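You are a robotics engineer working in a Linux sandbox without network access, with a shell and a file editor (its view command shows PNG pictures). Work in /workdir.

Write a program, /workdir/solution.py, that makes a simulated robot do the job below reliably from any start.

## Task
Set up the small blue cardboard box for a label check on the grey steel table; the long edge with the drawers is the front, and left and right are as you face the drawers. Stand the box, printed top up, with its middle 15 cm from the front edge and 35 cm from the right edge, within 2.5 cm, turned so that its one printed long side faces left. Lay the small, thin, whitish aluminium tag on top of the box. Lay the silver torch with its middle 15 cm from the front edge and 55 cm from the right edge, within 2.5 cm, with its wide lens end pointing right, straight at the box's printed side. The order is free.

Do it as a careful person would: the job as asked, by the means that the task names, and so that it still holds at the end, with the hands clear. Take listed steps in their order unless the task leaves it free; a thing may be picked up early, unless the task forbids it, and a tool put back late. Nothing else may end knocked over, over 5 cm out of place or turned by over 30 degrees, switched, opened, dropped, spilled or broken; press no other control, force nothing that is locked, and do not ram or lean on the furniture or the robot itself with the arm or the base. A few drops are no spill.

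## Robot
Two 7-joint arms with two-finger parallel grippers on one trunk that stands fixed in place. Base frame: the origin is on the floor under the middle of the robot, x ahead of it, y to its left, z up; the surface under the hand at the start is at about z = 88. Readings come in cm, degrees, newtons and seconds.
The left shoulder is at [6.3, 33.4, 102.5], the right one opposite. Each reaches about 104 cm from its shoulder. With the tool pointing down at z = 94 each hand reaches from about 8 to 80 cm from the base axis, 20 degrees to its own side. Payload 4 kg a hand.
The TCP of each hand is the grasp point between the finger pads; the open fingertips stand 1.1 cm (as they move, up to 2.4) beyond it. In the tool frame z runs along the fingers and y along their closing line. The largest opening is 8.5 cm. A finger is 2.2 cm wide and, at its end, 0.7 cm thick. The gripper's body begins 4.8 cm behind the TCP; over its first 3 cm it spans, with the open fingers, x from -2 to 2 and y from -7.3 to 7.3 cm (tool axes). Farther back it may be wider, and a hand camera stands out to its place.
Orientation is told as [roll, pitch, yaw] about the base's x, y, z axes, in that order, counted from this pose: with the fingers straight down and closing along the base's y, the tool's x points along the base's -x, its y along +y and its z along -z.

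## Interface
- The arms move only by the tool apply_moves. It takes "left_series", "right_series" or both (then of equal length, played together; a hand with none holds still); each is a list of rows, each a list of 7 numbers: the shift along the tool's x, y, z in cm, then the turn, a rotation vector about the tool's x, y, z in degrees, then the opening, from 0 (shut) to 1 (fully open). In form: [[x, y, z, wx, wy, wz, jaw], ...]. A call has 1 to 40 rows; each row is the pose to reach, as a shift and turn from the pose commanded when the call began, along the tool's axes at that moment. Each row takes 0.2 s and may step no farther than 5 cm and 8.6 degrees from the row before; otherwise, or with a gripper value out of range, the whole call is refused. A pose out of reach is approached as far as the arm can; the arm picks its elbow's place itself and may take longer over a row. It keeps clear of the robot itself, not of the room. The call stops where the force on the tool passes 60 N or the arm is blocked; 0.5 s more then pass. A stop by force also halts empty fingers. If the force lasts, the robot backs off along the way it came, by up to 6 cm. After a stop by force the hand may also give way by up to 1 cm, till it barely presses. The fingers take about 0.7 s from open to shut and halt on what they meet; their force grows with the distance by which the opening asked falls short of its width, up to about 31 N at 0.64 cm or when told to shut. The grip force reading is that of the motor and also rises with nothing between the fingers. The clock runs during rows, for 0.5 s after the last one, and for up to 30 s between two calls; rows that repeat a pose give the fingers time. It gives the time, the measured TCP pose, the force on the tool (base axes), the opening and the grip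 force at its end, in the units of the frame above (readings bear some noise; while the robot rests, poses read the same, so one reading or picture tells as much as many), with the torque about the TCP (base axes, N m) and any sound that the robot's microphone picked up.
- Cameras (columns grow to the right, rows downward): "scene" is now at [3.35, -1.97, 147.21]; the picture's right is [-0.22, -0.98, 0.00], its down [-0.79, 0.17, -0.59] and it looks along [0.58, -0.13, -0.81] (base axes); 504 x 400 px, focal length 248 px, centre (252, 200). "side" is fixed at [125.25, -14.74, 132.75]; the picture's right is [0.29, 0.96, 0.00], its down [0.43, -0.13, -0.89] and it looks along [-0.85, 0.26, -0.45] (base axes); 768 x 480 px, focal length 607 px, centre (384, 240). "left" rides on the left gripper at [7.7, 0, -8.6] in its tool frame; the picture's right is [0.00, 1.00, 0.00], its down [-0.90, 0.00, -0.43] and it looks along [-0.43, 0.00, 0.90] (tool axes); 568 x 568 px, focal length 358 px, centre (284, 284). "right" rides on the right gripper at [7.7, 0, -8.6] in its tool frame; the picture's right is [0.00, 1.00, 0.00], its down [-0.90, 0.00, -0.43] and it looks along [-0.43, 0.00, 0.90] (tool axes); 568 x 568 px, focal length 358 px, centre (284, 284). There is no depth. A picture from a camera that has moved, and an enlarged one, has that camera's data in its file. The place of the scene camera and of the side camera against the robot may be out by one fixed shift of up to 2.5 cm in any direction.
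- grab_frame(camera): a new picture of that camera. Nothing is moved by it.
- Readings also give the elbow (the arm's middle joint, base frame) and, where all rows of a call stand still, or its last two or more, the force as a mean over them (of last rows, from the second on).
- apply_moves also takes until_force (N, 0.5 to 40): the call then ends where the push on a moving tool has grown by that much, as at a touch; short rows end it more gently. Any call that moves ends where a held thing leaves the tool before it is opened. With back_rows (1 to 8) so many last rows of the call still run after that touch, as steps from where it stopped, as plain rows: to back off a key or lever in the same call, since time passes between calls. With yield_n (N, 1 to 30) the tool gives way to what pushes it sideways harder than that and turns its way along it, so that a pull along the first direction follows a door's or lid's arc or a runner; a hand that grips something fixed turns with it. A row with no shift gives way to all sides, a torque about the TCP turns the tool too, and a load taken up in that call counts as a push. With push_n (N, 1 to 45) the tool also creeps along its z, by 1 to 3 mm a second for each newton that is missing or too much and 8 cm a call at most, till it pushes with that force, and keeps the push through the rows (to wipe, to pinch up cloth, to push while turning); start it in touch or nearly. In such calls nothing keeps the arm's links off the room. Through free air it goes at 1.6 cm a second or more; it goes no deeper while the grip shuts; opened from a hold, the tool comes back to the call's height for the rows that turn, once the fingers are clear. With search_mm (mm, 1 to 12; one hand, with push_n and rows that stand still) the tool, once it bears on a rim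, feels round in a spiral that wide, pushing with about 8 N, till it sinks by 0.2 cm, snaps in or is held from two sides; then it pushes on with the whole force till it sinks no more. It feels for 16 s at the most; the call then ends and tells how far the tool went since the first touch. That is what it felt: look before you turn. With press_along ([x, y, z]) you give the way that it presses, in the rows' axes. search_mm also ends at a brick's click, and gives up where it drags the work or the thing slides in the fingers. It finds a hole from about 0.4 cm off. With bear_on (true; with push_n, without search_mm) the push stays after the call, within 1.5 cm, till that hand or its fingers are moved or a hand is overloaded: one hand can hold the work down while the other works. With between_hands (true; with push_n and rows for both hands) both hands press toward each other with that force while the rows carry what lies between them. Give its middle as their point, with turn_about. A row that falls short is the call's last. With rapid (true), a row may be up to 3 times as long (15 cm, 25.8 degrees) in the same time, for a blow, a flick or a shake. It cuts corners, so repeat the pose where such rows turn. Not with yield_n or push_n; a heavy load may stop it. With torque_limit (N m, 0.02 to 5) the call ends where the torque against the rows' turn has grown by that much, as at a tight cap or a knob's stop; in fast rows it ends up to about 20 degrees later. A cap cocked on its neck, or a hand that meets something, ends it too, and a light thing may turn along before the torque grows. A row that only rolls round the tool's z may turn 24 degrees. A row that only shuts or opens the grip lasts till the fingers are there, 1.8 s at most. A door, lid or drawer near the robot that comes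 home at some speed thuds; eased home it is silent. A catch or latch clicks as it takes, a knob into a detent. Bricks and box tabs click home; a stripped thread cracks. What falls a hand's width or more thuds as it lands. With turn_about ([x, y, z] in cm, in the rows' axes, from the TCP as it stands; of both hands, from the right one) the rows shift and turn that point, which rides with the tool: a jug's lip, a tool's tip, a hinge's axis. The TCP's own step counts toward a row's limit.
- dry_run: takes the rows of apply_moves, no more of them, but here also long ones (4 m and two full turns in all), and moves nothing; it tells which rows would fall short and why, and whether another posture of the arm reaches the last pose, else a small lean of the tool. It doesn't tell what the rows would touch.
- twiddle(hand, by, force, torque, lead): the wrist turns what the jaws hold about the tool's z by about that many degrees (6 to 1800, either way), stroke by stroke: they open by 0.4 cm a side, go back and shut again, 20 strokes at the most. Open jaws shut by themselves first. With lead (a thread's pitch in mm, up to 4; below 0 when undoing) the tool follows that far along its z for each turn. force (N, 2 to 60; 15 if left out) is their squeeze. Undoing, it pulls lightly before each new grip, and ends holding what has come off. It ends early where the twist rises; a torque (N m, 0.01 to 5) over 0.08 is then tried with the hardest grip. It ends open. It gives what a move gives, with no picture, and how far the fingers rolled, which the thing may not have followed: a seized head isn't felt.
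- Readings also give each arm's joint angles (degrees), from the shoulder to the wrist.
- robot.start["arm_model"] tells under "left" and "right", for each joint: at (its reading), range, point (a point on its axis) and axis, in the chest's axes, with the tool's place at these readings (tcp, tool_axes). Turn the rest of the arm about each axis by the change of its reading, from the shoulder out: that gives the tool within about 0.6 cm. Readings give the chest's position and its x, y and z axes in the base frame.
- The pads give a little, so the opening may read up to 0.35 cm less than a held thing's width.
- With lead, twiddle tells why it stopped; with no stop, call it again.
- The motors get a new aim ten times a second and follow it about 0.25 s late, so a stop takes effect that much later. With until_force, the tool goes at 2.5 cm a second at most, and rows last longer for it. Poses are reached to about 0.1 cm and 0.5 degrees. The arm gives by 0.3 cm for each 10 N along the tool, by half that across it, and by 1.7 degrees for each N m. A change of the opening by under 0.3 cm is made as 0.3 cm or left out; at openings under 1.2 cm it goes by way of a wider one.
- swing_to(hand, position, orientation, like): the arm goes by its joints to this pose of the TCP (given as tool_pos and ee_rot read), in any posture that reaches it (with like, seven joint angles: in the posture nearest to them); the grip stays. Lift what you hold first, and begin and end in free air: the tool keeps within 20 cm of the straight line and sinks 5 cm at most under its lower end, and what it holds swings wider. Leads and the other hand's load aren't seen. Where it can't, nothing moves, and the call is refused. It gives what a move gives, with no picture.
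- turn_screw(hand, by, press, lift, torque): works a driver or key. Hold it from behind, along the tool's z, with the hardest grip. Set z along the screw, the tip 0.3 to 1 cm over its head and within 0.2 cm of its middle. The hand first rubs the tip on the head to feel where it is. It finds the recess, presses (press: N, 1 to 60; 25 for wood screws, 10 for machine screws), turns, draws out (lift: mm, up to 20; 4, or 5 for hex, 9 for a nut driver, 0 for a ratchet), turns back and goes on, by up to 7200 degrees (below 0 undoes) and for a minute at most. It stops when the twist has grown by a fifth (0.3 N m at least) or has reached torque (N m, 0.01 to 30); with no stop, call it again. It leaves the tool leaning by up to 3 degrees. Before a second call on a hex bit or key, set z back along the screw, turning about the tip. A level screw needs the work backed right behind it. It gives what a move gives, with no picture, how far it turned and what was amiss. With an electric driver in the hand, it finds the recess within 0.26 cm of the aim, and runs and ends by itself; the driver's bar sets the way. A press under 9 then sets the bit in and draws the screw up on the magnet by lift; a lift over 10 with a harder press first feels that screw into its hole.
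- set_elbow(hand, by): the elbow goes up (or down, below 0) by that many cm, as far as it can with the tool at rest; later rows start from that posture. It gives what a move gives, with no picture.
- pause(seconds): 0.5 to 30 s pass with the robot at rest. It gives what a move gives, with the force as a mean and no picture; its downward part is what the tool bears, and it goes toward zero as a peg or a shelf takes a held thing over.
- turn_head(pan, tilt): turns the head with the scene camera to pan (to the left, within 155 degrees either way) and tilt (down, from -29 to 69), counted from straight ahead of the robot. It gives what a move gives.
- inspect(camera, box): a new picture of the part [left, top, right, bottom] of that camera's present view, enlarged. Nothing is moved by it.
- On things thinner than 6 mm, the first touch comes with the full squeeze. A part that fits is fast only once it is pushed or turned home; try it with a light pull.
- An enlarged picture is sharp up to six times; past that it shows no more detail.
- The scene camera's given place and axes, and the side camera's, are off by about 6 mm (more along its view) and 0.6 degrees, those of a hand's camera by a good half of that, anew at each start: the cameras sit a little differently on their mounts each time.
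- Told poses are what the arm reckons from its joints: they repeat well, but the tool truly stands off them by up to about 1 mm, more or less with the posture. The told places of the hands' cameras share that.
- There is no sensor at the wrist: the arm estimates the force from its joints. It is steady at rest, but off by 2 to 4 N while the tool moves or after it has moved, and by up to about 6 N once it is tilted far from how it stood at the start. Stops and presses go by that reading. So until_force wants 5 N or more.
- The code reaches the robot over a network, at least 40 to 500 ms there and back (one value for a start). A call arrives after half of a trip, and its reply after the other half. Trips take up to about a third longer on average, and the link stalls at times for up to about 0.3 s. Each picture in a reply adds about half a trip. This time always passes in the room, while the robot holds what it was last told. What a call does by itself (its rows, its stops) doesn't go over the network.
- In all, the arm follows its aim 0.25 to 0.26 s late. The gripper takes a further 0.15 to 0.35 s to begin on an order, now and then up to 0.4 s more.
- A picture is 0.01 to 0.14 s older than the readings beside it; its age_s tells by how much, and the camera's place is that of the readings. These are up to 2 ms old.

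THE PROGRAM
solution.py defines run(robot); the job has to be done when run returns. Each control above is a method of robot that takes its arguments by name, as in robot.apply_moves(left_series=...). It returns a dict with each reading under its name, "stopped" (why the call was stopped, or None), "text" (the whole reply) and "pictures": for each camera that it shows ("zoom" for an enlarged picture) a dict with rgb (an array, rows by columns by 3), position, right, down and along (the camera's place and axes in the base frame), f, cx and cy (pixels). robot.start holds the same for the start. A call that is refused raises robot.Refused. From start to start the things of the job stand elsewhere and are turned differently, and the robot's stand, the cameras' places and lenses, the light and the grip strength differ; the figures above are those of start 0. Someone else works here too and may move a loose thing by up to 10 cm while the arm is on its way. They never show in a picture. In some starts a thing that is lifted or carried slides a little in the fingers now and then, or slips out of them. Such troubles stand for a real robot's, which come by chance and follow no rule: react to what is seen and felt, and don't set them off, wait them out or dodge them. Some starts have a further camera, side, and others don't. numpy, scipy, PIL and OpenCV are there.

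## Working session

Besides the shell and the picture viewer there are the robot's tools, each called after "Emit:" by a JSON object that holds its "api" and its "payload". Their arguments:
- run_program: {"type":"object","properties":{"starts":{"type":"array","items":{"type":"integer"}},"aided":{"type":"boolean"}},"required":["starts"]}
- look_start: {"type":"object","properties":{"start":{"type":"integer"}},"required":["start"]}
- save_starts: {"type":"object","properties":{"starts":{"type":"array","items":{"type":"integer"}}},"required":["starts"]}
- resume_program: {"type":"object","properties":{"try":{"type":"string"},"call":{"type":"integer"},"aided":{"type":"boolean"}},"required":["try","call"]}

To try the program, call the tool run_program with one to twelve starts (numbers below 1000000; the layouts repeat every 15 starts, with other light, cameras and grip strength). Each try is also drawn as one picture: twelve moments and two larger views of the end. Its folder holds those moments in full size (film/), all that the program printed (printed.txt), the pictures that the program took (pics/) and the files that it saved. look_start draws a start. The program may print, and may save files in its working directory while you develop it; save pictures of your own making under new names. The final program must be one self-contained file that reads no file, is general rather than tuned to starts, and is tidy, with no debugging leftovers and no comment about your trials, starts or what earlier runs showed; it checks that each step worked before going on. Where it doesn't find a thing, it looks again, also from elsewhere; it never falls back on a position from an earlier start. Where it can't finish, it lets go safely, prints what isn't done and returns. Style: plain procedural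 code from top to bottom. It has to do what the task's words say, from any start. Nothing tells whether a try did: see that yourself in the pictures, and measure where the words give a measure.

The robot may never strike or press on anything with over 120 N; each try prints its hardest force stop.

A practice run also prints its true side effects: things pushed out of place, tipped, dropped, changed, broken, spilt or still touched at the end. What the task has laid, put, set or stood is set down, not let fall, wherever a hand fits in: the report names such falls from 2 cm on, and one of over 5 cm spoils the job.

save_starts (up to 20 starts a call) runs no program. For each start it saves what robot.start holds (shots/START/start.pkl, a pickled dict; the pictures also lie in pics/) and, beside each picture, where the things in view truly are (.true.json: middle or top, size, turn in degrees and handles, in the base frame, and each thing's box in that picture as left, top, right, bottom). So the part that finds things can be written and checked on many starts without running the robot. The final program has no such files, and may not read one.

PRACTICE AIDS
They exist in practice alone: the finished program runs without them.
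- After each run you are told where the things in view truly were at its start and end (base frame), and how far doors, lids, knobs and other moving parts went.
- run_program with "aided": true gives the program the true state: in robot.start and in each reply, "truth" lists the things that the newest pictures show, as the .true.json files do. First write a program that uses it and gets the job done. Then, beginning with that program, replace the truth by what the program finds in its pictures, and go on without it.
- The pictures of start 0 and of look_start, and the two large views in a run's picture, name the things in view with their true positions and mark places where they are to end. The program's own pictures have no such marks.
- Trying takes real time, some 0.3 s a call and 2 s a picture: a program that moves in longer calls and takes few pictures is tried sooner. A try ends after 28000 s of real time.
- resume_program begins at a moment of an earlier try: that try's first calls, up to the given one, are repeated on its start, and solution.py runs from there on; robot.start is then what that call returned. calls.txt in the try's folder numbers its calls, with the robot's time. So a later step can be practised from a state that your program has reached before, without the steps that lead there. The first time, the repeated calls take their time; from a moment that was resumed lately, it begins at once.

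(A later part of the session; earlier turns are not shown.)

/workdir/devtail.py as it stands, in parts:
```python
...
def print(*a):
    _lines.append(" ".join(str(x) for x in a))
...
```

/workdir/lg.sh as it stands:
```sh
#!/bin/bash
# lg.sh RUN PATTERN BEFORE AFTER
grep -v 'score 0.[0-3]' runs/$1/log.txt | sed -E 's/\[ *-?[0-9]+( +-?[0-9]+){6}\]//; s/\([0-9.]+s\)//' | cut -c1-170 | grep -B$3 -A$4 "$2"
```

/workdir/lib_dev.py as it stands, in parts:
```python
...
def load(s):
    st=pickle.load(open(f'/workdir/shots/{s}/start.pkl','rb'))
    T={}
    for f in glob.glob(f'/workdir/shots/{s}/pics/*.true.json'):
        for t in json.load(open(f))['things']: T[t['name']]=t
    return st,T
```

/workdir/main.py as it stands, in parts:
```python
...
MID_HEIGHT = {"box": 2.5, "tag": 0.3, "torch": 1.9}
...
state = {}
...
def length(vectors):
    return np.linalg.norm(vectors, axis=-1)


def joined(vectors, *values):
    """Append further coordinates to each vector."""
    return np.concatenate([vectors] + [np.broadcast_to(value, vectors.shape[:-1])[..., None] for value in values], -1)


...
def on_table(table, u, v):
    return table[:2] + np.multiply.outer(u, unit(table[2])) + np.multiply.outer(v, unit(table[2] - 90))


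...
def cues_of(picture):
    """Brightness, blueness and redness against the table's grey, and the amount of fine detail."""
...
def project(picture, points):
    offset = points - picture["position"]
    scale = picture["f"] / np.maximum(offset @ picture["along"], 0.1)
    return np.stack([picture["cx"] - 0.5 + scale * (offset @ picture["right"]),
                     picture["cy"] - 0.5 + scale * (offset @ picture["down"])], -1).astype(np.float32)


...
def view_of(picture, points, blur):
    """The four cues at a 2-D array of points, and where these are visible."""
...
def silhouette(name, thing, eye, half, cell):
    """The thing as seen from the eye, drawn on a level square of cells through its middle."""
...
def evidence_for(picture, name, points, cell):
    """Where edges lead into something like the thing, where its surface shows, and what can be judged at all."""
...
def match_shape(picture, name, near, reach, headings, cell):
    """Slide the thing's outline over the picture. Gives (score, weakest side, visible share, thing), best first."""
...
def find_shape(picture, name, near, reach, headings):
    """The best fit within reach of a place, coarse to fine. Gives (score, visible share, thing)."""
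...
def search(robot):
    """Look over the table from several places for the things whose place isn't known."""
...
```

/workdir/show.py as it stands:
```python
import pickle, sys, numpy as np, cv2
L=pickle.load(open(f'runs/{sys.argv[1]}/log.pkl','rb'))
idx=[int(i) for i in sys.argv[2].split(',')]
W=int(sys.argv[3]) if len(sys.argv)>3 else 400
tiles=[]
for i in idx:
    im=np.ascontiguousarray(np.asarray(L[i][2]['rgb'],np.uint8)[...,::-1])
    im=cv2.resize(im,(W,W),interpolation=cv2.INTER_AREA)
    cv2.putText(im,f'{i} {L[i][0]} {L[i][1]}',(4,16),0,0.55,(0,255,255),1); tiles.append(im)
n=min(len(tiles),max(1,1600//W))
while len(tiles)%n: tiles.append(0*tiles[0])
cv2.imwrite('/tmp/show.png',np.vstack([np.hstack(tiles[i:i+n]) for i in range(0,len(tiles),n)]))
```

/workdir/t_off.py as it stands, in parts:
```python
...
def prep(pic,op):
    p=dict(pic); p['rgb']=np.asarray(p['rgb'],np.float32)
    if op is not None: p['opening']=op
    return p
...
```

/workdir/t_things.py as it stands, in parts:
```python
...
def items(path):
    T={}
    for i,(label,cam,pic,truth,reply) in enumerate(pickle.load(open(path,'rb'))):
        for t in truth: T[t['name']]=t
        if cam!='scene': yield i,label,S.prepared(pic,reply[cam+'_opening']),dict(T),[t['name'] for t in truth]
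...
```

Emit:
{"api": "run_program", "payload": {"starts": [112,113,114,2115,2116,2117,2118,2119,2120,2121,2122,2123]}}

```text
start 112: the program ran to its end; ended at 221 s after 95 calls; force stops 0; side effects: none; picture: runs/013_start112/film.png
truly, at the start (base frame, cm): parts box middle [50.5, -7.9, 90.5], turned 45.0 degrees; marking out table middle [84.9, 0.0, 44.0], turned -135.0 degrees; aluminium plate middle [62.5, 15.7, 88.1], turned 164.0 degrees; torch middle [81.6, 11.2, 90.2], turned -45.0 degrees; sanding block middle [53.6, -27.0, 89.5], turned -55.0 degrees
truly, at the end (base frame, cm): parts box middle [60.4, -3.9, 90.5], turned 133.0 degrees; marking out table middle [84.9, 0.0, 44.0], turned -135.0 degrees; aluminium plate middle [59.8, -4.1, 93.1], turned 132.0 degrees; torch middle [74.3, 10.3, 90.2], turned -135.0 degrees; sanding block middle [53.6, -27.0, 89.5], turned -55.0 degrees; marking out table drills drawer middle [56.6, -6.1, 74.2], slid to 0.0 (shut 0.0, open 28.8)
truly, parts that move: piston balance pan slides from -1 (shut) to 4 (open) mm: 0 at the start, 0 to 0 on the way, 0 at the end; marking out table drills drawer slides from 0 (shut) to 288 (open) mm: 0 at the start, 0 to 0 on the way, 0 at the end; marking out table bolts drawer slides from 0 (shut) to 288 (open) mm: 0 at the start, 0 to 0 on the way, 0 at the end; marking out table vee blocks drawer slides from 0 (shut) to 288 (open) mm: 0 at the start, 0 to 0 on the way, 0 at the end; marking out table pastes drawer slides from 0 (shut) to 288 (open) mm: 0 at the start, 0 to 0 on the way, 0 at the end
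Done: the box, the tag and the torch are in place.
box tag carry! tag torch torch | slips 2

start 113: the program ran to its end; ended at 165 s after 73 calls; force stops 0; side effects: none; picture: runs/013_start113/film.png
truly, at the start (base frame, cm): parts box middle [33.6, 14.8, 90.5], turned 90.0 degrees; marking out table middle [55.0, 50.0, 44.0], turned -90.0 degrees; aluminium plate middle [39.6, 42.1, 88.1], turned 44.0 degrees; torch middle [43.6, 59.8, 90.2], turned 0.0 degrees; sanding block middle [50.7, 5.0, 89.5], turned -10.0 degrees; ink pad middle [70.0, 50.0, 88.8], turned -90.0 degrees; funnel middle [70.7, 25.0, 94.2], turned -90.0 degrees; piston balance pan middle [71.7, 6.0, 94.3], slid to 0.0 (shut -0.1, open 0.4); felt dauber middle [55.0, 78.0, 89.9], turned -80.0 degrees; piston balance middle [70.7, 6.0, 90.7], turned -90.0 degrees; marking out table drills drawer middle [39.4, 25.8, 74.2], slid to 0.0 (shut 0.0, open 28.8)
truly, at the end (base frame, cm): parts box middle [40.0, 29.6, 90.5], turned 180.0 degrees; marking out table middle [55.0, 50.0, 44.0], turned -90.0 degrees; aluminium plate middle [40.0, 29.9, 93.1], turned 0.0 degrees; torch middle [40.3, 49.7, 90.2], turned -91.0 degrees; ink pad middle [70.0, 50.0, 88.8], turned -90.0 degrees; marking out table drills drawer middle [39.4, 25.8, 74.2], slid to 0.0 (shut 0.0, open 28.8)
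truly, parts that move: piston balance pan slides from -1 (shut) to 4 (open) mm: 0 at the start, 0 to 0 on the way, 0 at the end; marking out table drills drawer slides from 0 (shut) to 288 (open) mm: 0 at the start, 0 to 0 on the way, 0 at the end; marking out table bolts drawer slides from 0 (shut) to 288 (open) mm: 0 at the start, 0 to 0 on the way, 0 at the end; marking out table vee blocks drawer slides from 0 (shut) to 288 (open) mm: 0 at the start, 0 to 0 on the way, 0 at the end; marking out table pastes drawer slides from 0 (shut) to 288 (open) mm: 0 at the start, 0 to 0 on the way, 0 at the end
Done: the box, the tag and the torch are in place.
box tag grip! tag torch | slips 0

start 114: the program ran to its end; ended at 157 s after 79 calls; force stops 0; side effects: none; picture: runs/013_start114/film.png
truly, at the start (base frame, cm): parts box middle [61.5, 0.3, 90.5], turned 45.0 degrees; marking out table middle [88.4, -3.5, 44.0], turned -135.0 degrees; aluminium plate middle [74.8, 5.2, 88.1], turned -26.0 degrees; torch middle [87.8, 13.0, 90.2], turned -45.0 degrees; sanding block middle [53.0, -34.6, 89.5], turned -55.0 degrees; marking out table drills drawer middle [60.2, -9.6, 74.2], slid to 0.0 (shut 0.0, open 28.8)
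truly, at the end (base frame, cm): parts box middle [63.5, -6.9, 90.5], turned 136.0 degrees; marking out table middle [88.4, -3.5, 44.0], turned -135.0 degrees; aluminium plate middle [63.7, -6.6, 93.1], turned -44.0 degrees; torch middle [77.5, 6.9, 90.2], turned -135.0 degrees; marking out table drills drawer middle [60.2, -9.6, 74.2], slid to 0.0 (shut 0.0, open 28.8); sanding block middle [53.0, -34.6, 89.5], turned -55.0 degrees
truly, parts that move: marking out table drills drawer slides from 0 (shut) to 288 (open) mm: 0 at the start, 0 to 0 on the way, 0 at the end; piston balance pan slides from -1 (shut) to 4 (open) mm: 0 at the start, 0 to 0 on the way, 0 at the end; marking out table bolts drawer slides from 0 (shut) to 288 (open) mm: 0 at the start, 0 to 0 on the way, 0 at the end; marking out table vee blocks drawer slides from 0 (shut) to 288 (open) mm: 0 at the start, 0 to 0 on the way, 0 at the end; marking out table pastes drawer slides from 0 (shut) to 288 (open) mm: 0 at the start, 0 to 0 on the way, 0 at the end
Done: the box, the tag and the torch are in place.
box tag torch torch | slips 0

start 2115: the program ran to its end; ended at 155 s after 79 calls; force stops 0; side effects: none; picture: runs/013_start2115/film.png
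truly, at the start (base frame, cm): parts box middle [57.3, -4.0, 90.5], turned 45.0 degrees; marking out table middle [88.4, -3.5, 44.0], turned -135.0 degrees; aluminium plate middle [74.3, 7.0, 88.1], turned -166.0 degrees; torch middle [84.5, 10.7, 90.2], turned -45.0 degrees; sanding block middle [55.7, -32.0, 89.5], turned -55.0 degrees
truly, at the end (base frame, cm): parts box middle [64.1, -7.1, 90.5], turned 135.0 degrees; marking out table middle [88.4, -3.5, 44.0], turned -135.0 degrees; aluminium plate middle [63.8, -7.2, 93.1], turned 136.0 degrees; torch middle [77.6, 6.8, 90.2], turned -135.0 degrees; sanding block middle [55.7, -32.0, 89.5], turned -55.0 degrees; marking out table drills drawer middle [60.2, -9.6, 74.2], slid to 0.0 (shut 0.0, open 28.8)
truly, parts that move: piston balance pan slides from -1 (shut) to 4 (open) mm: 0 at the start, 0 to 0 on the way, 0 at the end; marking out table drills drawer slides from 0 (shut) to 288 (open) mm: 0 at the start, 0 to 0 on the way, 0 at the end; marking out table bolts drawer slides from 0 (shut) to 288 (open) mm: 0 at the start, 0 to 0 on the way, 0 at the end; marking out table vee blocks drawer slides from 0 (shut) to 288 (open) mm: 0 at the start, 0 to 0 on the way, 0 at the end; marking out table pastes drawer slides from 0 (shut) to 288 (open) mm: 0 at the start, 0 to 0 on the way, 0 at the end
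Done: the box, the tag and the torch are in place.
box tag torch torch | slips 0

start 2116: the program ran to its end; ended at 160 s after 79 calls; force stops 0; side effects: none; picture: runs/013_start2116/film.png
truly, at the start (base frame, cm): parts box middle [62.2, -1.5, 90.5], turned 45.0 degrees; marking out table middle [84.9, -7.1, 44.0], turned -135.0 degrees; aluminium plate middle [65.9, 6.4, 88.1], turned -80.0 degrees; torch middle [84.9, 9.9, 90.2], turned -45.0 degrees; sanding block middle [53.7, -33.9, 89.5], turned -55.0 degrees
truly, at the end (base frame, cm): parts box middle [59.7, -10.6, 90.5], turned 136.0 degrees; marking out table middle [84.9, -7.1, 44.0], turned -135.0 degrees; aluminium plate middle [59.7, -10.7, 93.1], turned -45.0 degrees; torch middle [73.6, 3.4, 90.2], turned -135.0 degrees; sanding block middle [53.7, -33.9, 89.5], turned -55.0 degrees; marking out table drills drawer middle [56.6, -13.1, 74.2], slid to 0.0 (shut 0.0, open 28.8)
truly, parts that move: piston balance pan slides from -1 (shut) to 4 (open) mm: 0 at the start, 0 to 0 on the way, 0 at the end; marking out table drills drawer slides from 0 (shut) to 288 (open) mm: 0 at the start, 0 to 0 on the way, 0 at the end; marking out table bolts drawer slides from 0 (shut) to 288 (open) mm: 0 at the start, 0 to 0 on the way, 0 at the end; marking out table vee blocks drawer slides from 0 (shut) to 288 (open) mm: 0 at the start, 0 to 0 on the way, 0 at the end; marking out table pastes drawer slides from 0 (shut) to 288 (open) mm: 0 at the start, 0 to 0 on the way, 0 at the end
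Done: the box, the tag and the torch are in place.
box tag torch torch | slips 0

start 2117: the program ran to its end; ended at 210 s after 114 calls; force stops 0; side effects: none; picture: runs/013_start2117/film.png
truly, at the start (base frame, cm): parts box middle [46.0, -18.6, 90.5], turned 45.0 degrees; marking out table middle [84.9, -7.1, 44.0], turned -135.0 degrees; aluminium plate middle [65.1, 4.1, 88.1], turned -143.0 degrees; torch middle [82.9, 7.4, 90.2], turned -45.0 degrees; sanding block middle [53.7, -33.9, 89.5], turned -55.0 degrees; marking out table drills drawer middle [56.6, -13.1, 74.2], slid to 0.0 (shut 0.0, open 28.8); piston balance pan middle [69.3, -48.1, 94.3], slid to 0.0 (shut -0.1, open 0.4); piston balance middle [68.6, -47.4, 90.7], turned -135.0 degrees
truly, at the end (base frame, cm): parts box middle [60.5, -10.3, 90.5], turned 136.0 degrees; marking out table middle [84.9, -7.1, 44.0], turned -135.0 degrees; aluminium plate middle [60.7, -10.4, 93.1], turned 136.0 degrees; torch middle [73.8, 3.1, 90.2], turned -133.0 degrees; sanding block middle [53.7, -33.9, 89.5], turned -55.0 degrees; marking out table drills drawer middle [56.6, -13.1, 74.2], slid to 0.0 (shut 0.0, open 28.8)
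truly, parts that move: marking out table drills drawer slides from 0 (shut) to 288 (open) mm: 0 at the start, 0 to 0 on the way, 0 at the end; piston balance pan slides from -1 (shut) to 4 (open) mm: 0 at the start, 0 to 0 on the way, 0 at the end; marking out table bolts drawer slides from 0 (shut) to 288 (open) mm: 0 at the start, 0 to 0 on the way, 0 at the end; marking out table vee blocks drawer slides from 0 (shut) to 288 (open) mm: 0 at the start, 0 to 0 on the way, 0 at the end; marking out table pastes drawer slides from 0 (shut) to 288 (open) mm: 0 at the start, 0 to 0 on the way, 0 at the end
Done: the box, the tag and the torch are in place.
box approach! box approach! box approach! box tag torch carry! torch torch | slips 1

start 2118: the program ran to its end; ended at 163 s after 79 calls; force stops 0; side effects: none; picture: runs/013_start2118/film.png
truly, at the start (base frame, cm): parts box middle [43.8, -12.5, 90.5], turned 45.0 degrees; marking out table middle [77.8, -7.1, 44.0], turned -135.0 degrees; aluminium plate middle [54.6, 3.5, 88.1], turned -178.0 degrees; torch middle [74.9, 4.7, 90.2], turned -45.0 degrees; sanding block middle [45.3, -35.3, 89.5], turned -55.0 degrees
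truly, at the end (base frame, cm): parts box middle [53.7, -10.5, 90.5], turned 135.0 degrees; marking out table middle [77.8, -7.1, 44.0], turned -135.0 degrees; aluminium plate middle [54.0, -10.6, 93.1], turned 135.0 degrees; torch middle [67.1, 3.3, 90.2], turned -136.0 degrees; sanding block middle [45.3, -35.3, 89.5], turned -55.0 degrees; marking out table drills drawer middle [49.6, -13.2, 74.2], slid to 0.0 (shut 0.0, open 28.8)
truly, parts that move: piston balance pan slides from -1 (shut) to 4 (open) mm: 0 at the start, 0 to 0 on the way, 0 at the end; marking out table drills drawer slides from 0 (shut) to 288 (open) mm: 0 at the start, 0 to 0 on the way, 0 at the end; marking out table bolts drawer slides from 0 (shut) to 288 (open) mm: 0 at the start, 0 to 0 on the way, 0 at the end; marking out table vee blocks drawer slides from 0 (shut) to 288 (open) mm: 0 at the start, 0 to 0 on the way, 0 at the end; marking out table pastes drawer slides from 0 (shut) to 288 (open) mm: 0 at the start, 0 to 0 on the way, 0 at the end
Done: the box, the tag and the torch are in place.
box tag torch torch | slips 0

start 2119: the program ran to its end; ended at 150 s after 77 calls; force stops 0; side effects: none; picture: runs/013_start2119/film.png
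truly, at the start (base frame, cm): parts box middle [42.9, -18.4, 90.5], turned 45.0 degrees; marking out table middle [84.9, -7.1, 44.0], turned -135.0 degrees; aluminium plate middle [66.7, 7.3, 88.1], turned 84.0 degrees; torch middle [83.5, 9.0, 90.2], turned -45.0 degrees; sanding block middle [49.6, -35.5, 89.5], turned -55.0 degrees
truly, at the end (base frame, cm): parts box middle [60.7, -11.1, 90.5], turned 133.0 degrees; marking out table middle [84.9, -7.1, 44.0], turned -135.0 degrees; aluminium plate middle [60.9, -11.0, 93.1], turned 131.0 degrees; torch middle [75.0, 3.8, 90.2], turned -132.0 degrees; sanding block middle [49.6, -35.5, 89.5], turned -55.0 degrees; marking out table drills drawer middle [56.6, -13.1, 74.2], slid to 0.0 (shut 0.0, open 28.8)
truly, parts that move: piston balance pan slides from -1 (shut) to 4 (open) mm: 0 at the start, 0 to 0 on the way, 0 at the end; marking out table drills drawer slides from 0 (shut) to 288 (open) mm: 0 at the start, 0 to 0 on the way, 0 at the end; marking out table bolts drawer slides from 0 (shut) to 288 (open) mm: 0 at the start, 0 to 0 on the way, 0 at the end; marking out table vee blocks drawer slides from 0 (shut) to 288 (open) mm: 0 at the start, 0 to 0 on the way, 0 at the end; marking out table pastes drawer slides from 0 (shut) to 288 (open) mm: 0 at the start, 0 to 0 on the way, 0 at the end
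Done: the box, the tag and the torch are in place.
box tag torch torch carry! | slips 0

start 2120: the program ran to its end; ended at 265 s after 125 calls; force stops 0; side effects: none; picture: runs/013_start2120/film.png
truly, at the start (base frame, cm): parts box middle [49.9, -15.3, 90.5], turned 45.0 degrees; marking out table middle [81.3, -10.6, 44.0], turned -135.0 degrees; aluminium plate middle [70.1, 0.5, 88.1], turned 48.0 degrees; torch middle [79.8, 5.1, 90.2], turned -45.0 degrees; sanding block middle [50.5, -37.2, 89.5], turned -55.0 degrees; marking out table drills drawer middle [53.1, -16.7, 74.2], slid to 0.0 (shut 0.0, open 28.8)
truly, at the end (base frame, cm): parts box middle [57.3, -14.5, 90.5], turned 136.0 degrees; marking out table middle [81.3, -10.6, 44.0], turned -135.0 degrees; aluminium plate middle [57.6, -15.1, 93.1], turned 135.0 degrees; torch middle [71.1, -0.6, 90.2], turned -136.0 degrees; marking out table drills drawer middle [53.1, -16.7, 74.2], slid to 0.0 (shut 0.0, open 28.8)
truly, parts that move: marking out table drills drawer slides from 0 (shut) to 288 (open) mm: 0 at the start, 0 to 0 on the way, 0 at the end; piston balance pan slides from -1 (shut) to 4 (open) mm: 0 at the start, 0 to 0 on the way, 0 at the end; marking out table bolts drawer slides from 0 (shut) to 288 (open) mm: 0 at the start, 0 to 0 on the way, 0 at the end; marking out table vee blocks drawer slides from 0 (shut) to 288 (open) mm: 0 at the start, 0 to 0 on the way, 0 at the end; marking out table pastes drawer slides from 0 (shut) to 288 (open) mm: 0 at the start, 0 to 0 on the way, 0 at the end
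Done: the box, the tag and the torch are in place.
box tag carry! tag carry! tag carry! tag torch torch | slips 3

start 2121: the program ran to its end; ended at 162 s after 82 calls; force stops 0; side effects: none; picture: runs/013_start2121/film.png
truly, at the start (base frame, cm): parts box middle [32.9, 18.8, 90.5], turned 90.0 degrees; marking out table middle [55.0, 50.0, 44.0], turned -90.0 degrees; aluminium plate middle [37.8, 39.2, 88.1], turned 158.0 degrees; torch middle [42.0, 59.5, 90.2], turned 0.0 degrees; sanding block middle [52.0, 9.8, 89.5], turned -10.0 degrees; ink pad middle [70.0, 50.0, 88.8], turned -90.0 degrees; funnel middle [72.0, 29.8, 94.2], turned -90.0 degrees; piston balance pan middle [73.0, 10.8, 94.3], slid to 0.0 (shut -0.1, open 0.4); piston balance middle [72.0, 10.8, 90.7], turned -90.0 degrees; felt dauber middle [55.0, 78.0, 89.9], turned -80.0 degrees; marking out table drills drawer middle [39.4, 25.7, 74.2], slid to 0.0 (shut 0.0, open 28.8)
truly, at the end (base frame, cm): parts box middle [40.2, 30.6, 90.5], turned -179.0 degrees; marking out table middle [55.0, 50.0, 44.0], turned -90.0 degrees; aluminium plate middle [40.5, 30.9, 93.1], turned -178.0 degrees; torch middle [39.5, 50.3, 90.2], turned -90.0 degrees; ink pad middle [70.0, 50.0, 88.8], turned -90.0 degrees; marking out table drills drawer middle [39.4, 25.7, 74.2], slid to 0.0 (shut 0.0, open 28.8)
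truly, parts that move: piston balance pan slides from -1 (shut) to 4 (open) mm: 0 at the start, 0 to 0 on the way, 0 at the end; marking out table drills drawer slides from 0 (shut) to 288 (open) mm: 0 at the start, 0 to 0 on the way, 0 at the end; marking out table bolts drawer slides from 0 (shut) to 288 (open) mm: 0 at the start, 0 to 0 on the way, 0 at the end; marking out table vee blocks drawer slides from 0 (shut) to 288 (open) mm: 0 at the start, 0 to 0 on the way, 0 at the end; marking out table pastes drawer slides from 0 (shut) to 288 (open) mm: 0 at the start, 0 to 0 on the way, 0 at the end
Done: the box, the tag and the torch are in place.
box tag carry! tag approach! tag approach! tag torch | slips 1

start 2122: the program ran to its end; ended at 168 s after 79 calls; force stops 0; side effects: none; picture: runs/013_start2122/film.png
truly, at the start (base frame, cm): parts box middle [50.5, -7.9, 90.5], turned 45.0 degrees; marking out table middle [84.9, 0.0, 44.0], turned -135.0 degrees; aluminium plate middle [62.5, 15.7, 88.1], turned 164.0 degrees; torch middle [81.6, 11.2, 90.2], turned -45.0 degrees; sanding block middle [53.6, -27.0, 89.5], turned -55.0 degrees; marking out table drills drawer middle [56.6, -6.1, 74.2], slid to 0.0 (shut 0.0, open 28.8); piston balance pan middle [69.2, -41.1, 94.3], slid to 0.0 (shut -0.1, open 0.4); piston balance middle [68.5, -40.4, 90.7], turned -135.0 degrees
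truly, at the end (base frame, cm): parts box middle [60.4, -2.7, 90.5], turned 135.0 degrees; marking out table middle [84.9, 0.0, 44.0], turned -135.0 degrees; aluminium plate middle [60.6, -2.2, 93.1], turned 135.0 degrees; torch middle [74.0, 10.7, 90.2], turned -135.0 degrees; sanding block middle [53.6, -27.0, 89.5], turned -55.0 degrees; marking out table drills drawer middle [56.6, -6.1, 74.2], slid to 0.0 (shut 0.0, open 28.8)
truly, parts that move: marking out table drills drawer slides from 0 (shut) to 288 (open) mm: 0 at the start, 0 to 0 on the way, 0 at the end; piston balance pan slides from -1 (shut) to 4 (open) mm: 0 at the start, 0 to 0 on the way, 0 at the end; marking out table bolts drawer slides from 0 (shut) to 288 (open) mm: 0 at the start, 0 to 0 on the way, 0 at the end; marking out table vee blocks drawer slides from 0 (shut) to 288 (open) mm: 0 at the start, 0 to 0 on the way, 0 at the end; marking out table pastes drawer slides from 0 (shut) to 288 (open) mm: 0 at the start, 0 to 0 on the way, 0 at the end
Done: the box, the tag and the torch are in place.
box tag torch torch | slips 0

start 2123: the program ran to its end; ended at 126 s after 60 calls; force stops 0; side effects: none; picture: runs/013_start2123/film.png
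truly, at the start (base frame, cm): parts box middle [33.6, 14.8, 90.5], turned 90.0 degrees; marking out table middle [55.0, 50.0, 44.0], turned -90.0 degrees; aluminium plate middle [39.6, 42.1, 88.1], turned 44.0 degrees; torch middle [43.6, 59.8, 90.2], turned 0.0 degrees; sanding block middle [50.7, 5.0, 89.5], turned -10.0 degrees; piston balance pan middle [71.7, 6.0, 94.3], slid to 0.0 (shut -0.1, open 0.4); piston balance middle [70.7, 6.0, 90.7], turned -90.0 degrees; marking out table drills drawer middle [39.4, 25.8, 74.2], slid to 0.0 (shut 0.0, open 28.8); funnel middle [70.7, 25.0, 94.2], turned -90.0 degrees
truly, at the end (base frame, cm): parts box middle [40.2, 30.5, 90.5], turned 180.0 degrees; marking out table middle [55.0, 50.0, 44.0], turned -90.0 degrees; aluminium plate middle [40.0, 30.4, 93.1], turned 1.0 degrees; torch middle [40.1, 50.0, 90.2], turned -91.0 degrees; funnel middle [70.7, 25.0, 94.2], turned -90.0 degrees; ink pad middle [70.0, 50.0, 88.8], turned -90.0 degrees; marking out table drills drawer middle [39.4, 25.8, 74.2], slid to 0.0 (shut 0.0, open 28.8); sanding block middle [50.7, 5.0, 89.5], turned -10.0 degrees
truly, parts that move: piston balance pan slides from -1 (shut) to 4 (open) mm: 0 at the start, 0 to 0 on the way, 0 at the end; marking out table drills drawer slides from 0 (shut) to 288 (open) mm: 0 at the start, 0 to 0 on the way, 0 at the end; marking out table bolts drawer slides from 0 (shut) to 288 (open) mm: 0 at the start, 0 to 0 on the way, 0 at the end; marking out table vee blocks drawer slides from 0 (shut) to 288 (open) mm: 0 at the start, 0 to 0 on the way, 0 at the end; marking out table pastes drawer slides from 0 (shut) to 288 (open) mm: 0 at the start, 0 to 0 on the way, 0 at the end
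Done: the box, the tag and the torch are in place.
box tag torch | slips 0
```

```bash
cd /workdir && for r in 013_start2120 013_start2121 013_start112; do echo == $r; ./lg.sh $r '' 0 0 | sed -n '/plan_step tag/,/plan_step torch/p' | grep -E 'left the tool|plan_step|FAILED|find_shape tag|grip OK' | cut -c1-125; done; echo == 2117;  ./lg.sh 013_start2117 '' 0 0 | sed -n '/plan_step box/,/plan_step tag/p' | grep -E 'plan_step|FAILED|find_shape box'
```

```text
== 013_start2120
  plan_step tag -> ('tag', 'right 0 0.0 5.8 180.0', 15, array([34.68, 15.75, 93.  , 90.29])) 
  find_shape tag score 0.87 share 1.00 [54.64 13.56 88.    3.29]  
  find_shape tag score 0.87 share 1.00 [54.7  13.5  88.    3.29]  
  grip OK 
    102.7 r 23  [ 62.86  -7.99  95.35 277.37  15.2 ] 3.01 0.0 Fz -1.6  stop 14 (right hand): the held thing left the tool
  carry FAILED 
  find_shape tag score 0.91 share 1.00 [42.97 14.36 88.   42.29]  
  plan_step tag -> ('tag', 'right 0 0.0 5.8 180.0', 0, array([34.68, 15.75, 93.  , 90.29])) 
  find_shape tag score 0.88 share 1.00 [42.97 14.36 88.   40.79]  
  find_shape tag score 0.85 share 1.00 [42.97 14.36 88.   40.79]  
  grip OK 
    126.4 r 5  [ 62.37  -8.25  95.46 265.7   -0.2 ] 3.01 0.1 Fz -0.9  stop 5 (right hand): the held thing left the tool
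  carry FAILED 
  find_shape tag score 0.89 share 1.00 [42.91 14.55 88.   40.79]  
  plan_step tag -> ('tag', 'right 0 0.0 5.8 180.0', 0, array([34.68, 15.75, 93.  , 90.29])) 
  find_shape tag score 0.88 share 1.00 [42.91 14.55 88.   40.79]  
  find_shape tag score 0.84 share 1.00 [42.99 14.46 88.   39.29]  
  grip OK 
    151.0 r 5  [ 62.44  -8.37  96.78 263.9   -0.1 ] 3.01 0.0 Fz -0.8  stop 5 (right hand): the held thing left the tool
  carry FAILED 
  find_shape tag score 0.90 share 1.00 [42.99 14.62 88.   43.79]  
  plan_step tag -> ('tag', 'right 0 0.0 5.8 180.0', 0, array([34.68, 15.75, 93.  , 90.29])) 
  find_shape tag score 0.88 share 1.00 [42.99 14.62 88.   43.79]  
  find_shape tag score 0.85 share 1.00 [42.95 14.59 88.   43.79]  
  grip OK 
  find_shape tag score 0.86 share 1.00 [34.8  15.8  93.   90.29]  
  plan_step torch -> ('torch', 'left 0 -2.5 5.8 180.0', 25, array([  52.,   11.,   88., -135.])) 
== 013_start2121
  plan_step tag -> ('tag', 'left 0 0.0 5.8 0.0', 5, array([34.25, 15.33, 93.  , 90.07])) 
  find_shape tag score 0.94 share 1.00 [43.92 13.03 88.   68.32]  
  find_shape tag score 0.48 share 0.51 [ 30.1   15.48  93.   -89.18]  
  find_shape tag score 0.93 share 1.00 [43.92 12.91 88.   68.32]  
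  grip OK 
     85.6 l 8  [ 37.9   38.55  92.87 161.02   5.1 ] 2.99 0.0 Fz -2.0  stop 2 (left hand): the held thing left the tool
  carry FAILED 
  find_shape tag score 0.94 share 1.00 [43.07 12.55 88.   70.57]  
  plan_step tag -> ('tag', 'left 90 0.0 8.5 90.0', 0, array([35.17, 15.42, 93.  , 90.82])) 
  find_shape tag score 0.94 share 1.00 [42.37 12.54 88.   70.57]  
  find_shape tag score 0.95 share 1.00 [50.45 12.38 88.   70.57]  
  approach FAILED 
  plan_step tag -> ('tag', 'left 0 0.0 5.8 0.0', 0, array([35.17, 15.42, 93.  , 90.82])) 
  find_shape tag score 0.94 share 1.00 [52.12 12.48 88.   70.57]  
  find_shape tag score 0.44 share 0.34 [ 36.05  15.33  93.   -92.18]  
  approach FAILED 
  plan_step tag -> ('tag', 'left 0 0.0 5.8 0.0', 0, array([35.17, 15.42, 93.  , 90.82])) 
  find_shape tag score 0.94 share 1.00 [52.   12.48 88.   70.57]  
  find_shape tag score 0.93 share 1.00 [52.   12.48 88.   70.57]  
  grip OK 
  find_shape tag score 0.94 share 1.00 [ 35.53  15.43  93.   -89.18]  
  plan_step torch -> ('torch', 'left 0 -2.5 5.8 180.0', 0, array([  55.,   15.,   88., -180.])) 
== 013_start112
  plan_step tag -> ('tag', 'left 0 0.0 5.8 0.0', 10, array([35.04, 15.39, 93.  , 87.96])) 
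  find_shape tag score 0.86 share 0.77 [ 50.05   3.2   88.   120.21]  
  find_shape tag score 0.82 share 0.77 [ 50.05   3.2   88.   120.21]  
  grip OK 
    100.4 l 13  [ 61.79   6.51  95.33 150.67  10.  ] 3.05 0.1 Fz -0.8  stop 7 (left hand): the held thing left the tool
  carry FAILED 
  find_shape tag score 0.87 share 1.00 [ 43.4    8.59  88.   105.96]  
  find_shape tag score 0.42 share 0.87 [34.5   8.98 93.    0.21]  
  plan_step tag -> ('tag', 'left 0 0.0 5.8 0.0', 15, array([35.04, 15.39, 93.  , 87.96])) 
  find_shape tag score 0.85 share 1.00 [ 43.4    8.59  88.   105.96]  
  find_shape tag score 0.50 share 0.59 [34.87  8.88 93.    0.21]  
  find_shape tag score 0.78 share 1.00 [ 43.4    8.76  88.   105.96]  
  grip OK 
    131.7 l 3 6 [ 60.5   -3.91  95.99 132.75  15.  ] 3.05 0.1 Fz -0.8  stop 3 (left hand): the held thing left the tool
  find_shape tag score 0.87 share 1.00 [34.19 15.25 93.   87.21]  
  plan_step torch -> ('torch', 'left 0 -2.5 5.8 180.0', 20, array([  52.,   11.,   88., -135.])) 
== 2117
  plan_step box -> ('box', 'right 0 0.0 8.5 180.0', 0, array([35., 15., 88., 90.])) 
  find_shape box score 0.60 share 1.00 [18.83 10.48 88.    0.18]  
  find_shape box score 0.70 share 0.75 [25.09 11.12 88.    1.68]  
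  approach FAILED 
  plan_step box -> ('box', 'right 0 0.0 8.5 180.0', 0, array([35., 15., 88., 90.])) 
  find_shape box score 0.60 share 1.00 [27.43 11.79 88.    0.18]  
  approach FAILED 
  find_shape box score 1.01 share 1.00 [27.97 11.95 88.   -0.57]  
  find_shape box score 0.82 share 1.00 [27.62 12.3  88.   -0.57]  
  plan_step box -> ('box', 'right 0 0.0 8.5 180.0', 0, array([35., 15., 88., 90.])) 
  find_shape box score 0.60 share 1.00 [27.43 11.85 88.   -0.57]  
  find_shape box score 0.48 share 0.80 [27.03 13.54 88.   89.43]  
  approach FAILED 
  find_shape box score 0.93 share 1.00 [27.26 11.92 88.   -0.57]  
  find_shape box score 0.84 share 1.00 [27.75 12.31 88.   -0.57]  
  plan_step box -> ('box', 'right 0 0.0 8.5 180.0', 0, array([35., 15., 88., 90.])) 
  find_shape box score 0.60 share 1.00 [27.39 11.86 88.    0.18]  
  find_shape box score 0.48 share 1.00 [27.39 12.03 88.   -2.07]  
  find_shape box score 0.60 share 1.00 [35.18 14.99 88.   90.93]  
  find_shape box score 1.02 share 1.00 [35.08 15.09 88.   90.93]  
  plan_step tag -> ('tag', 'left 0 0.0 5.8 180.0', 15, array([ 35.08,  15.09,  93.  , -89.07])) 
```

```bash
cd /workdir && cat t_off.py lib_dev.py | head -50; grep -B1 'find_shape box' runs/013_start2117/log.txt | grep -v '^--' | paste - - | cut -c1-100 | head -14; python show.py 013_start2117 4,5,9,10 400
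```

```text
import main as S, numpy as np, pickle, time, sys, cv2
np.set_printoptions(suppress=True, precision=2, linewidth=200)
from lib_dev import load
def prep(pic,op):
    p=dict(pic); p['rgb']=np.asarray(p['rgb'],np.float32)
    if op is not None: p['opening']=op
    return p
def truetable(tb): return np.r_[np.array(tb['centre'][:2])+55*S.unit(tb['yaw'])-30*S.unit(tb['yaw']+90),tb['yaw']+180]
N={"parts box": "box", "aluminium plate": "tag", "torch": "torch"}
def tp(t): return np.array([*t['centre'][:2],t['foot_top_z'][0],t['yaw']],float)
if __name__=='__main__':
  for r in ('0','2'):
    L=pickle.load(open(f'runs/003_start{r}/log.pkl','rb'))
    st,T=load(int(r)); tt=truetable(T['marking out table'])
    t=time.time(); sc,rough=S.table_from_afar(prep(L[0][2],None)); print(sc,rough,tt,time.time()-t)
    pics=[prep(L[1][2],8.5),prep(L[2][2],8.5)]
    t=time.time(); tab=S.table_from_above(pics,rough); print(tab,np.array(S.from_edges(tt,S.on_table(tab,45,15))),time.time()-t)
    S.state.update(table=tab,things={},print='unknown')
    for p in pics[::-1]:
        for n in S.SIZE: print(n,S.find_shape(p,n,np.r_[p['position'][:2],88],36))
    for n in S.SIZE: S.locate(pics[1],n,pics[1]['position'][:2],36)
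    S.note_clutter(pics); c=S.state['clutter'].data; u,v=S.from_edges(tab,c); print(len(c),u.min(),u.max(),v.min(),v.max())
  for s in range(15):
    st,T=load(s); tt=truetable(T['marking out table'])
    S.state.update(table=tt,things={N[n]:tp(t) for n,t in T.items() if n in N},print='seen',clutter=None,failed=[],working=None)
    out=[]
    for k in range(8):
        todo=[n for n in S.SIZE if not S.in_place(n)]
        if not todo: break
        t=time.time(); o=S.plan_step(todo[0])
        if not o: out.append('NONE'); break
        out.append('%s %s p%d t%d %s %.1fs'%(o[0],o[1]['hand'][0],o[1]['pitch'],o[1]['cost']-o[1]['pitch'],np.round(np.r_[S.from_edges(tt,o[2][:2]),S.wrap(o[2][3]-tt[2])]).astype(int),time.time()-t))
        S.state['things'][o[0]]=o[2]; S.state['working']=o[1]['hand']
    print(s,' | '.join(out))
import pickle, json, glob, numpy as np, cv2
def load(s):
    st=pickle.load(open(f'/workdir/shots/{s}/start.pkl','rb'))
    T={}
    for f in glob.glob(f'/workdir/shots/{s}/pics/*.true.json'):
        for t in json.load(open(f))['things']: T[t['name']]=t
    return st,T
  table_from_above [ 25.51 -25.02  45.57] (1.5s)	  find_shape box score 1.04 share 0.79 [19.21 10.59
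  picture 3 right print	  find_shape box score 0.73 share 1.00 [18.91 10.99 88.   -1.32]  (0.6s)
  picture 4 right box	  find_shape box score 0.60 share 1.00 [18.83 10.48 88.    0.18]  (0.6s)
  picture 5 right box	  find_shape box score 0.70 share 0.75 [25.09 11.12 88.    1.68]  (0.6s)
  picture 6 right box	  find_shape box score 0.60 share 1.00 [27.43 11.79 88.    0.18]  (0.6s)
  picture 7 left start	  find_shape box score 1.01 share 1.00 [27.97 11.95 88.   -0.57]  (0.8s)
  picture 8 right print	  find_shape box score 0.82 share 1.00 [27.62 12.3  88.   -0.57]  (0.6s)
  picture 9 right box	  find_shape box score 0.60 share 1.00 [27.43 11.85 88.   -0.57]  (0.6s)
  picture 10 right box	  find_shape box score 0.48 share 0.80 [27.03 13.54 88.   89.43]  (0.6s)
  picture 11 right print	  find_shape box score 0.93 share 1.00 [27.26 11.92 88.   -0.57]  (0.6s)
  picture 12 right print	  find_shape box score 0.84 share 1.00 [27.75 12.31 88.   -0.57]  (0.6s)
  picture 13 right box	  find_shape box score 0.60 share 1.00 [27.39 11.86 88.    0.18]  (0.6s)
  picture 14 right box	  find_shape box score 0.48 share 1.00 [27.39 12.03 88.   -2.07]  (0.6s)
  picture 15 right box	  find_shape box score 0.60 share 1.00 [35.18 14.99 88.   90.93]  (0.6s)
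```

View /tmp/show.png

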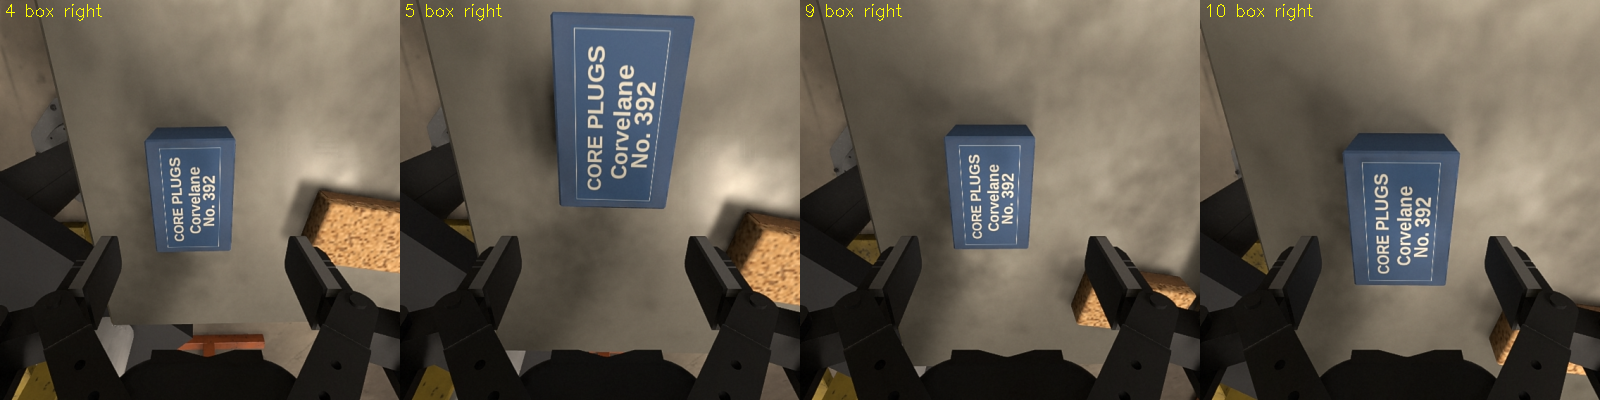

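```bash
cd /workdir && cat > t_ov2.py <<'EOF'
# overlay without truth: t_ov2.py name RUN:i:u:v[:z] ...
import main as S, numpy as np, pickle, sys, cv2, re
from t_off import prep
def table_of(d):
    l=[x for x in open(f'runs/{d}/log.txt') if 'table_from_above [' in x][-1]
    return np.array(re.search(r'\[(.*?)\]',l).group(1).split(),float)
if __name__=='__main__':
  name=sys.argv[1]; tiles=[]
  for a in sys.argv[2:]:
    d,i,u,v,*z=a.split(':'); e=pickle.load(open(f'runs/{d}/log.pkl','rb'))[int(i)]
    S.state['table']=table_of(d)
    p=prep(e[2],e[4][e[1]+'_opening']); p['cues']=S.cues_of(p)
    th=np.r_[S.on_table(S.state['table'],float(u),float(v)),float(z[0]) if z else 88,0]
    sc,sh,f=S.find_shape(p,name,th,4.5,range(0,360,6)); print(a,sc,sh,f-th)
    cell=0.05; h=200
    st=np.arange(-h,h+1)*cell; xy=th[:2]+np.stack(np.meshgrid(st,st),-1)
    P=S.joined(xy,th[2]+S.MID_HEIGHT[name])
    im=cv2.remap(p['rgb'],S.project(p,P),None,cv2.INTER_LINEAR)[...,::-1].clip(0,255).astype(np.uint8).copy()
    m=S.silhouette(name,f,p['position'],h,cell); cs,_=cv2.findContours((m>.5).astype(np.uint8),0,1)
    cv2.drawContours(im,cs,-1,(0,0,255),1,offset=tuple(np.round((f[:2]-th[:2])/cell).astype(int).tolist()))
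    ex,ey,fill,seen=S.evidence_for(p,name,P[::2,::2],0.1)
    hsv=np.dstack([(np.degrees(np.arctan2(ey,ex))%360/2),0*ex+255,255*np.hypot(ex,ey)]).astype(np.uint8)
    v=cv2.cvtColor(hsv,cv2.COLOR_HSV2BGR); v=np.maximum(v,np.uint8(np.clip(200*(fill+0.4),0,255))[...,None]); v[seen==0]//=3
    tiles.append(np.vstack([im,cv2.resize(v,(401,401))]))
    b=S.view_of(p,P,0.25)[1]; print(' blueness pct',np.percentile(b,[5,25,50,75,85,90,95,99]).round(2))
  cv2.imwrite('/tmp/show.png',cv2.resize(np.hstack(tiles),None,fx=.75,fy=.75,interpolation=cv2.INTER_AREA))
EOF
python t_ov2.py box 013_start2117:4:19:10.5 013_start2117:9:27.4:12 013_start2117:10:27.4:12 013_start2117:3:19:10.5
```

```text
013_start2117:4:19:10.5 0.6 1.0 [-0.08 -0.08  0.   45.75]
 blueness pct [-0.03 -0.    0.    0.02  0.17  0.25  0.29  0.33]
013_start2117:9:27.4:12 0.6 1.0 [-0.12  0.13  0.   45.75]
 blueness pct [-0.01 -0.    0.    0.02  0.16  0.24  0.28  0.31]
013_start2117:10:27.4:12 0.48136964440345764 1.0 [ 0.07  0.05  0.   44.25]
 blueness pct [-0.01 -0.    0.    0.04  0.18  0.25  0.28  0.32]
013_start2117:3:19:10.5 0.7472466826438904 1.0 [ 0.33 -0.5   0.   44.25]
 blueness pct [-0.03 -0.01  0.01  0.08  0.24  0.29  0.33  0.38]
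```

View /tmp/show.png

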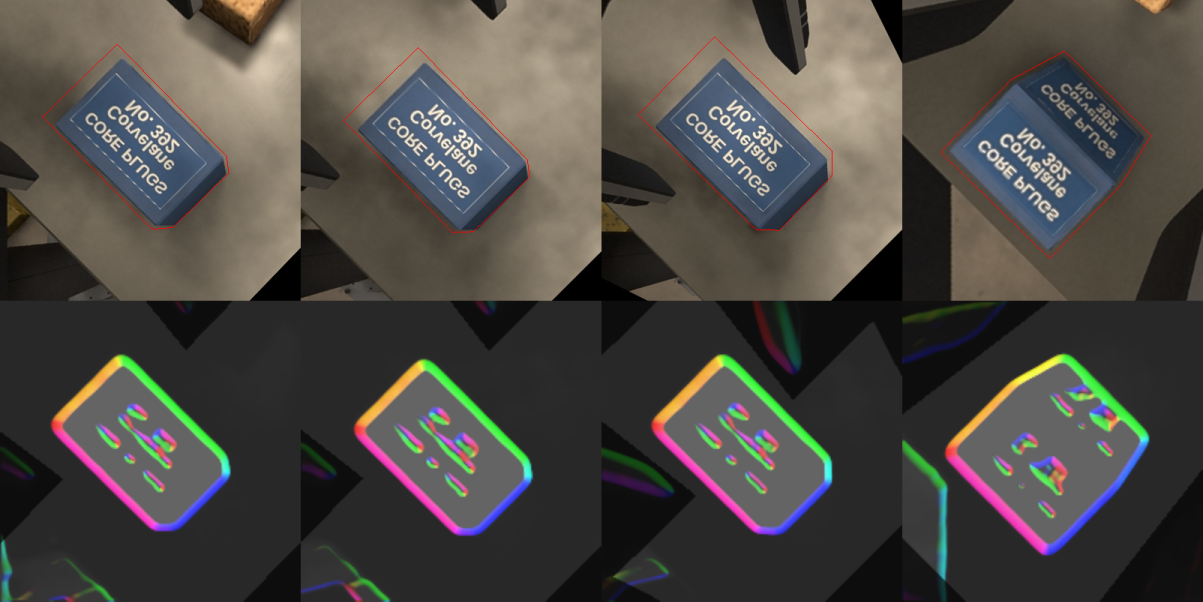

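```bash
cd /workdir && cat > t_range.py <<'EOF'
import os; os.environ['OMP_NUM_THREADS']='1'; os.environ['OPENBLAS_NUM_THREADS']='1'
import main as S, numpy as np, pickle, sys, re, cv2
from t_off import prep
from t_ov2 import table_of
from multiprocessing import Pool
cv2.setNumThreads(1)
def finds(d):
    i=None; out=[]
    for l in open(f'runs/{d}/log.txt'):
        m=re.match(r'  picture (\d+)',l)
        if m: i=int(m.group(1))
        m=re.match(r'  find_shape (\w+) score (\S+) share (\S+) \[(.*?)\]',l)
        if m and i>2 and float(m.group(2))>0.45 and float(m.group(3))>0.6: out.append((i,m.group(1),float(m.group(2)),float(m.group(3)),np.array(m.group(4).split(),float)))
    return out
def job(d):
    L=pickle.load(open(f'runs/{d}/log.pkl','rb')); T=S.state['table']=table_of(d); R={}
    for i,n,sc,sh,uv in finds(d):
        e=L[i]; key=(e[1],n)
        th=np.r_[S.on_table(T,*uv[:2]),uv[2],uv[3]+T[2]]
        if sh<0.95 or len(R.get(key,[]))>=2 or S.length(e[2]['position']-th[:3])>27 or (n=='tag' and sc<0.6): continue
        p=prep(e[2],e[4][e[1]+'_opening']); p['cues']=S.cues_of(p)
        sh=np.arange(-2,2.01,0.25)
        s=[S.match_shape(dict(p,position=p['position']+k*np.array(p['along'])),n,th,1.0,[th[3]],0.12)[0][0] for k in sh]
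        R.setdefault(key,[]).append(sh[np.argmax(s)])
    return d,R,[round(L[i][2]['f']) for i in (1,2)]
if __name__=='__main__':
    for d,R,f in Pool(2).map(job,[a.split('/')[-1] for a in sys.argv[1:]],1):
        print(d[9:],f,' '.join('%s-%s %s'%(k[0][0],k[1],','.join('%.2g'%x for x in v)) for k,v in sorted(R.items())))
EOF
python t_range.py runs/012_* runs/013_*
```

```text
100 [358, 358] l-torch -0.75,-0.75 r-box -0.5,-0.5 r-tag -2 r-torch -1,-0.75
101 [358, 358] l-tag -0.5,-0.25 l-torch 0,0 r-box 0.75,0.75
102 [358, 358] l-tag -1.5,-1.2 l-torch -1.2,-1 r-box 0.25,0.25 r-torch -0.25,-0.25
103 [358, 358] l-box 0.25,0.25 l-tag -0.75,-0.25 l-torch 0,-0.25 r-tag -0.75,-0.5
104 [358, 358] l-tag -0.75,-0.5 l-torch 0,0 r-box -0.5,-0.5 r-tag -1 r-torch -1,-1
105 [358, 358] l-tag -0.75,-0.75 l-torch -0.5,-0.25 r-box -0.5,-0.5 r-torch -0.75,-0.5
106 [358, 358] l-tag 0.25,0.5 l-torch 0.75,0.5 r-box -0.75,-0.75 r-torch -1,-0.75
107 [358, 358] l-tag -0.25,-0.25 l-torch 0,0 r-box 0,0 r-torch -0.5,-0.25
108 [358, 358] l-torch -0.25,0 r-box 0.25,0.25 r-tag -0.5,-0.25 r-torch 0,0
109 [358, 358] l-tag -1.5,-1.5 l-torch -1,-1 r-box 0.5,0.5 r-tag -0.25,0 r-torch 0.25,0.25
110 [358, 358] l-torch -0.5,-0.5 r-box 0.25,0.25 r-tag -0.5,-0.25 r-torch 0.75,0
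111 [358, 358] l-box -0.75,-0.75 l-tag -1.5,-1.5 l-torch -1,-1
112 [358, 358] l-tag -1.5,-1.2 l-torch -1,-1 r-box 0,0 r-torch -0.5,-0.25
113 [358, 358] l-box -0.25,-0.25 l-tag -0.75,-1 l-torch -0.5,-0.5
114 [358, 358] l-tag -1.2,-1 l-torch -0.5,-0.5 r-box -0.25,-0.5 r-torch -0.75,-0.5
2115 [358, 358] l-tag -1,-0.75 l-torch -0.5,-0.5 r-box 0,0 r-torch -0.25,0
2116 [358, 358] l-tag -0.25,0.25 l-torch 0,0.25 r-box -0.5,-0.75 r-torch -1,-0.75
2117 [358, 358] l-tag -0.75,-0.75 l-torch -0.5,-0.25 r-box -1.5,-1.5 r-torch -1.8,-1.5
2118 [358, 358] l-torch -0.25,0 r-box -0.5,-0.5 r-tag -1.5,-1.2 r-torch -0.75,-0.75
2119 [358, 358] l-tag -1.5,-1.2 l-torch -0.75,-0.75 r-box 0.25,0.25 r-torch 0,0
2120 [358, 358] l-torch -0.25,-0.25 r-box -0.75,-0.75 r-tag -1.2,-1.2 r-torch -1,-0.75
2121 [358, 358] l-box 0.5,0.5 l-tag -0.25,0 l-torch 0.25,-0.25
2122 [358, 358] l-tag -2 l-torch -1.2,-1.2 r-box -1.2,-1.2 r-torch -1.5,-1.2
2123 [358, 358] l-box -0.5,-0.5 l-tag -1.2,-0.75 l-torch -0.5,-0.75
```

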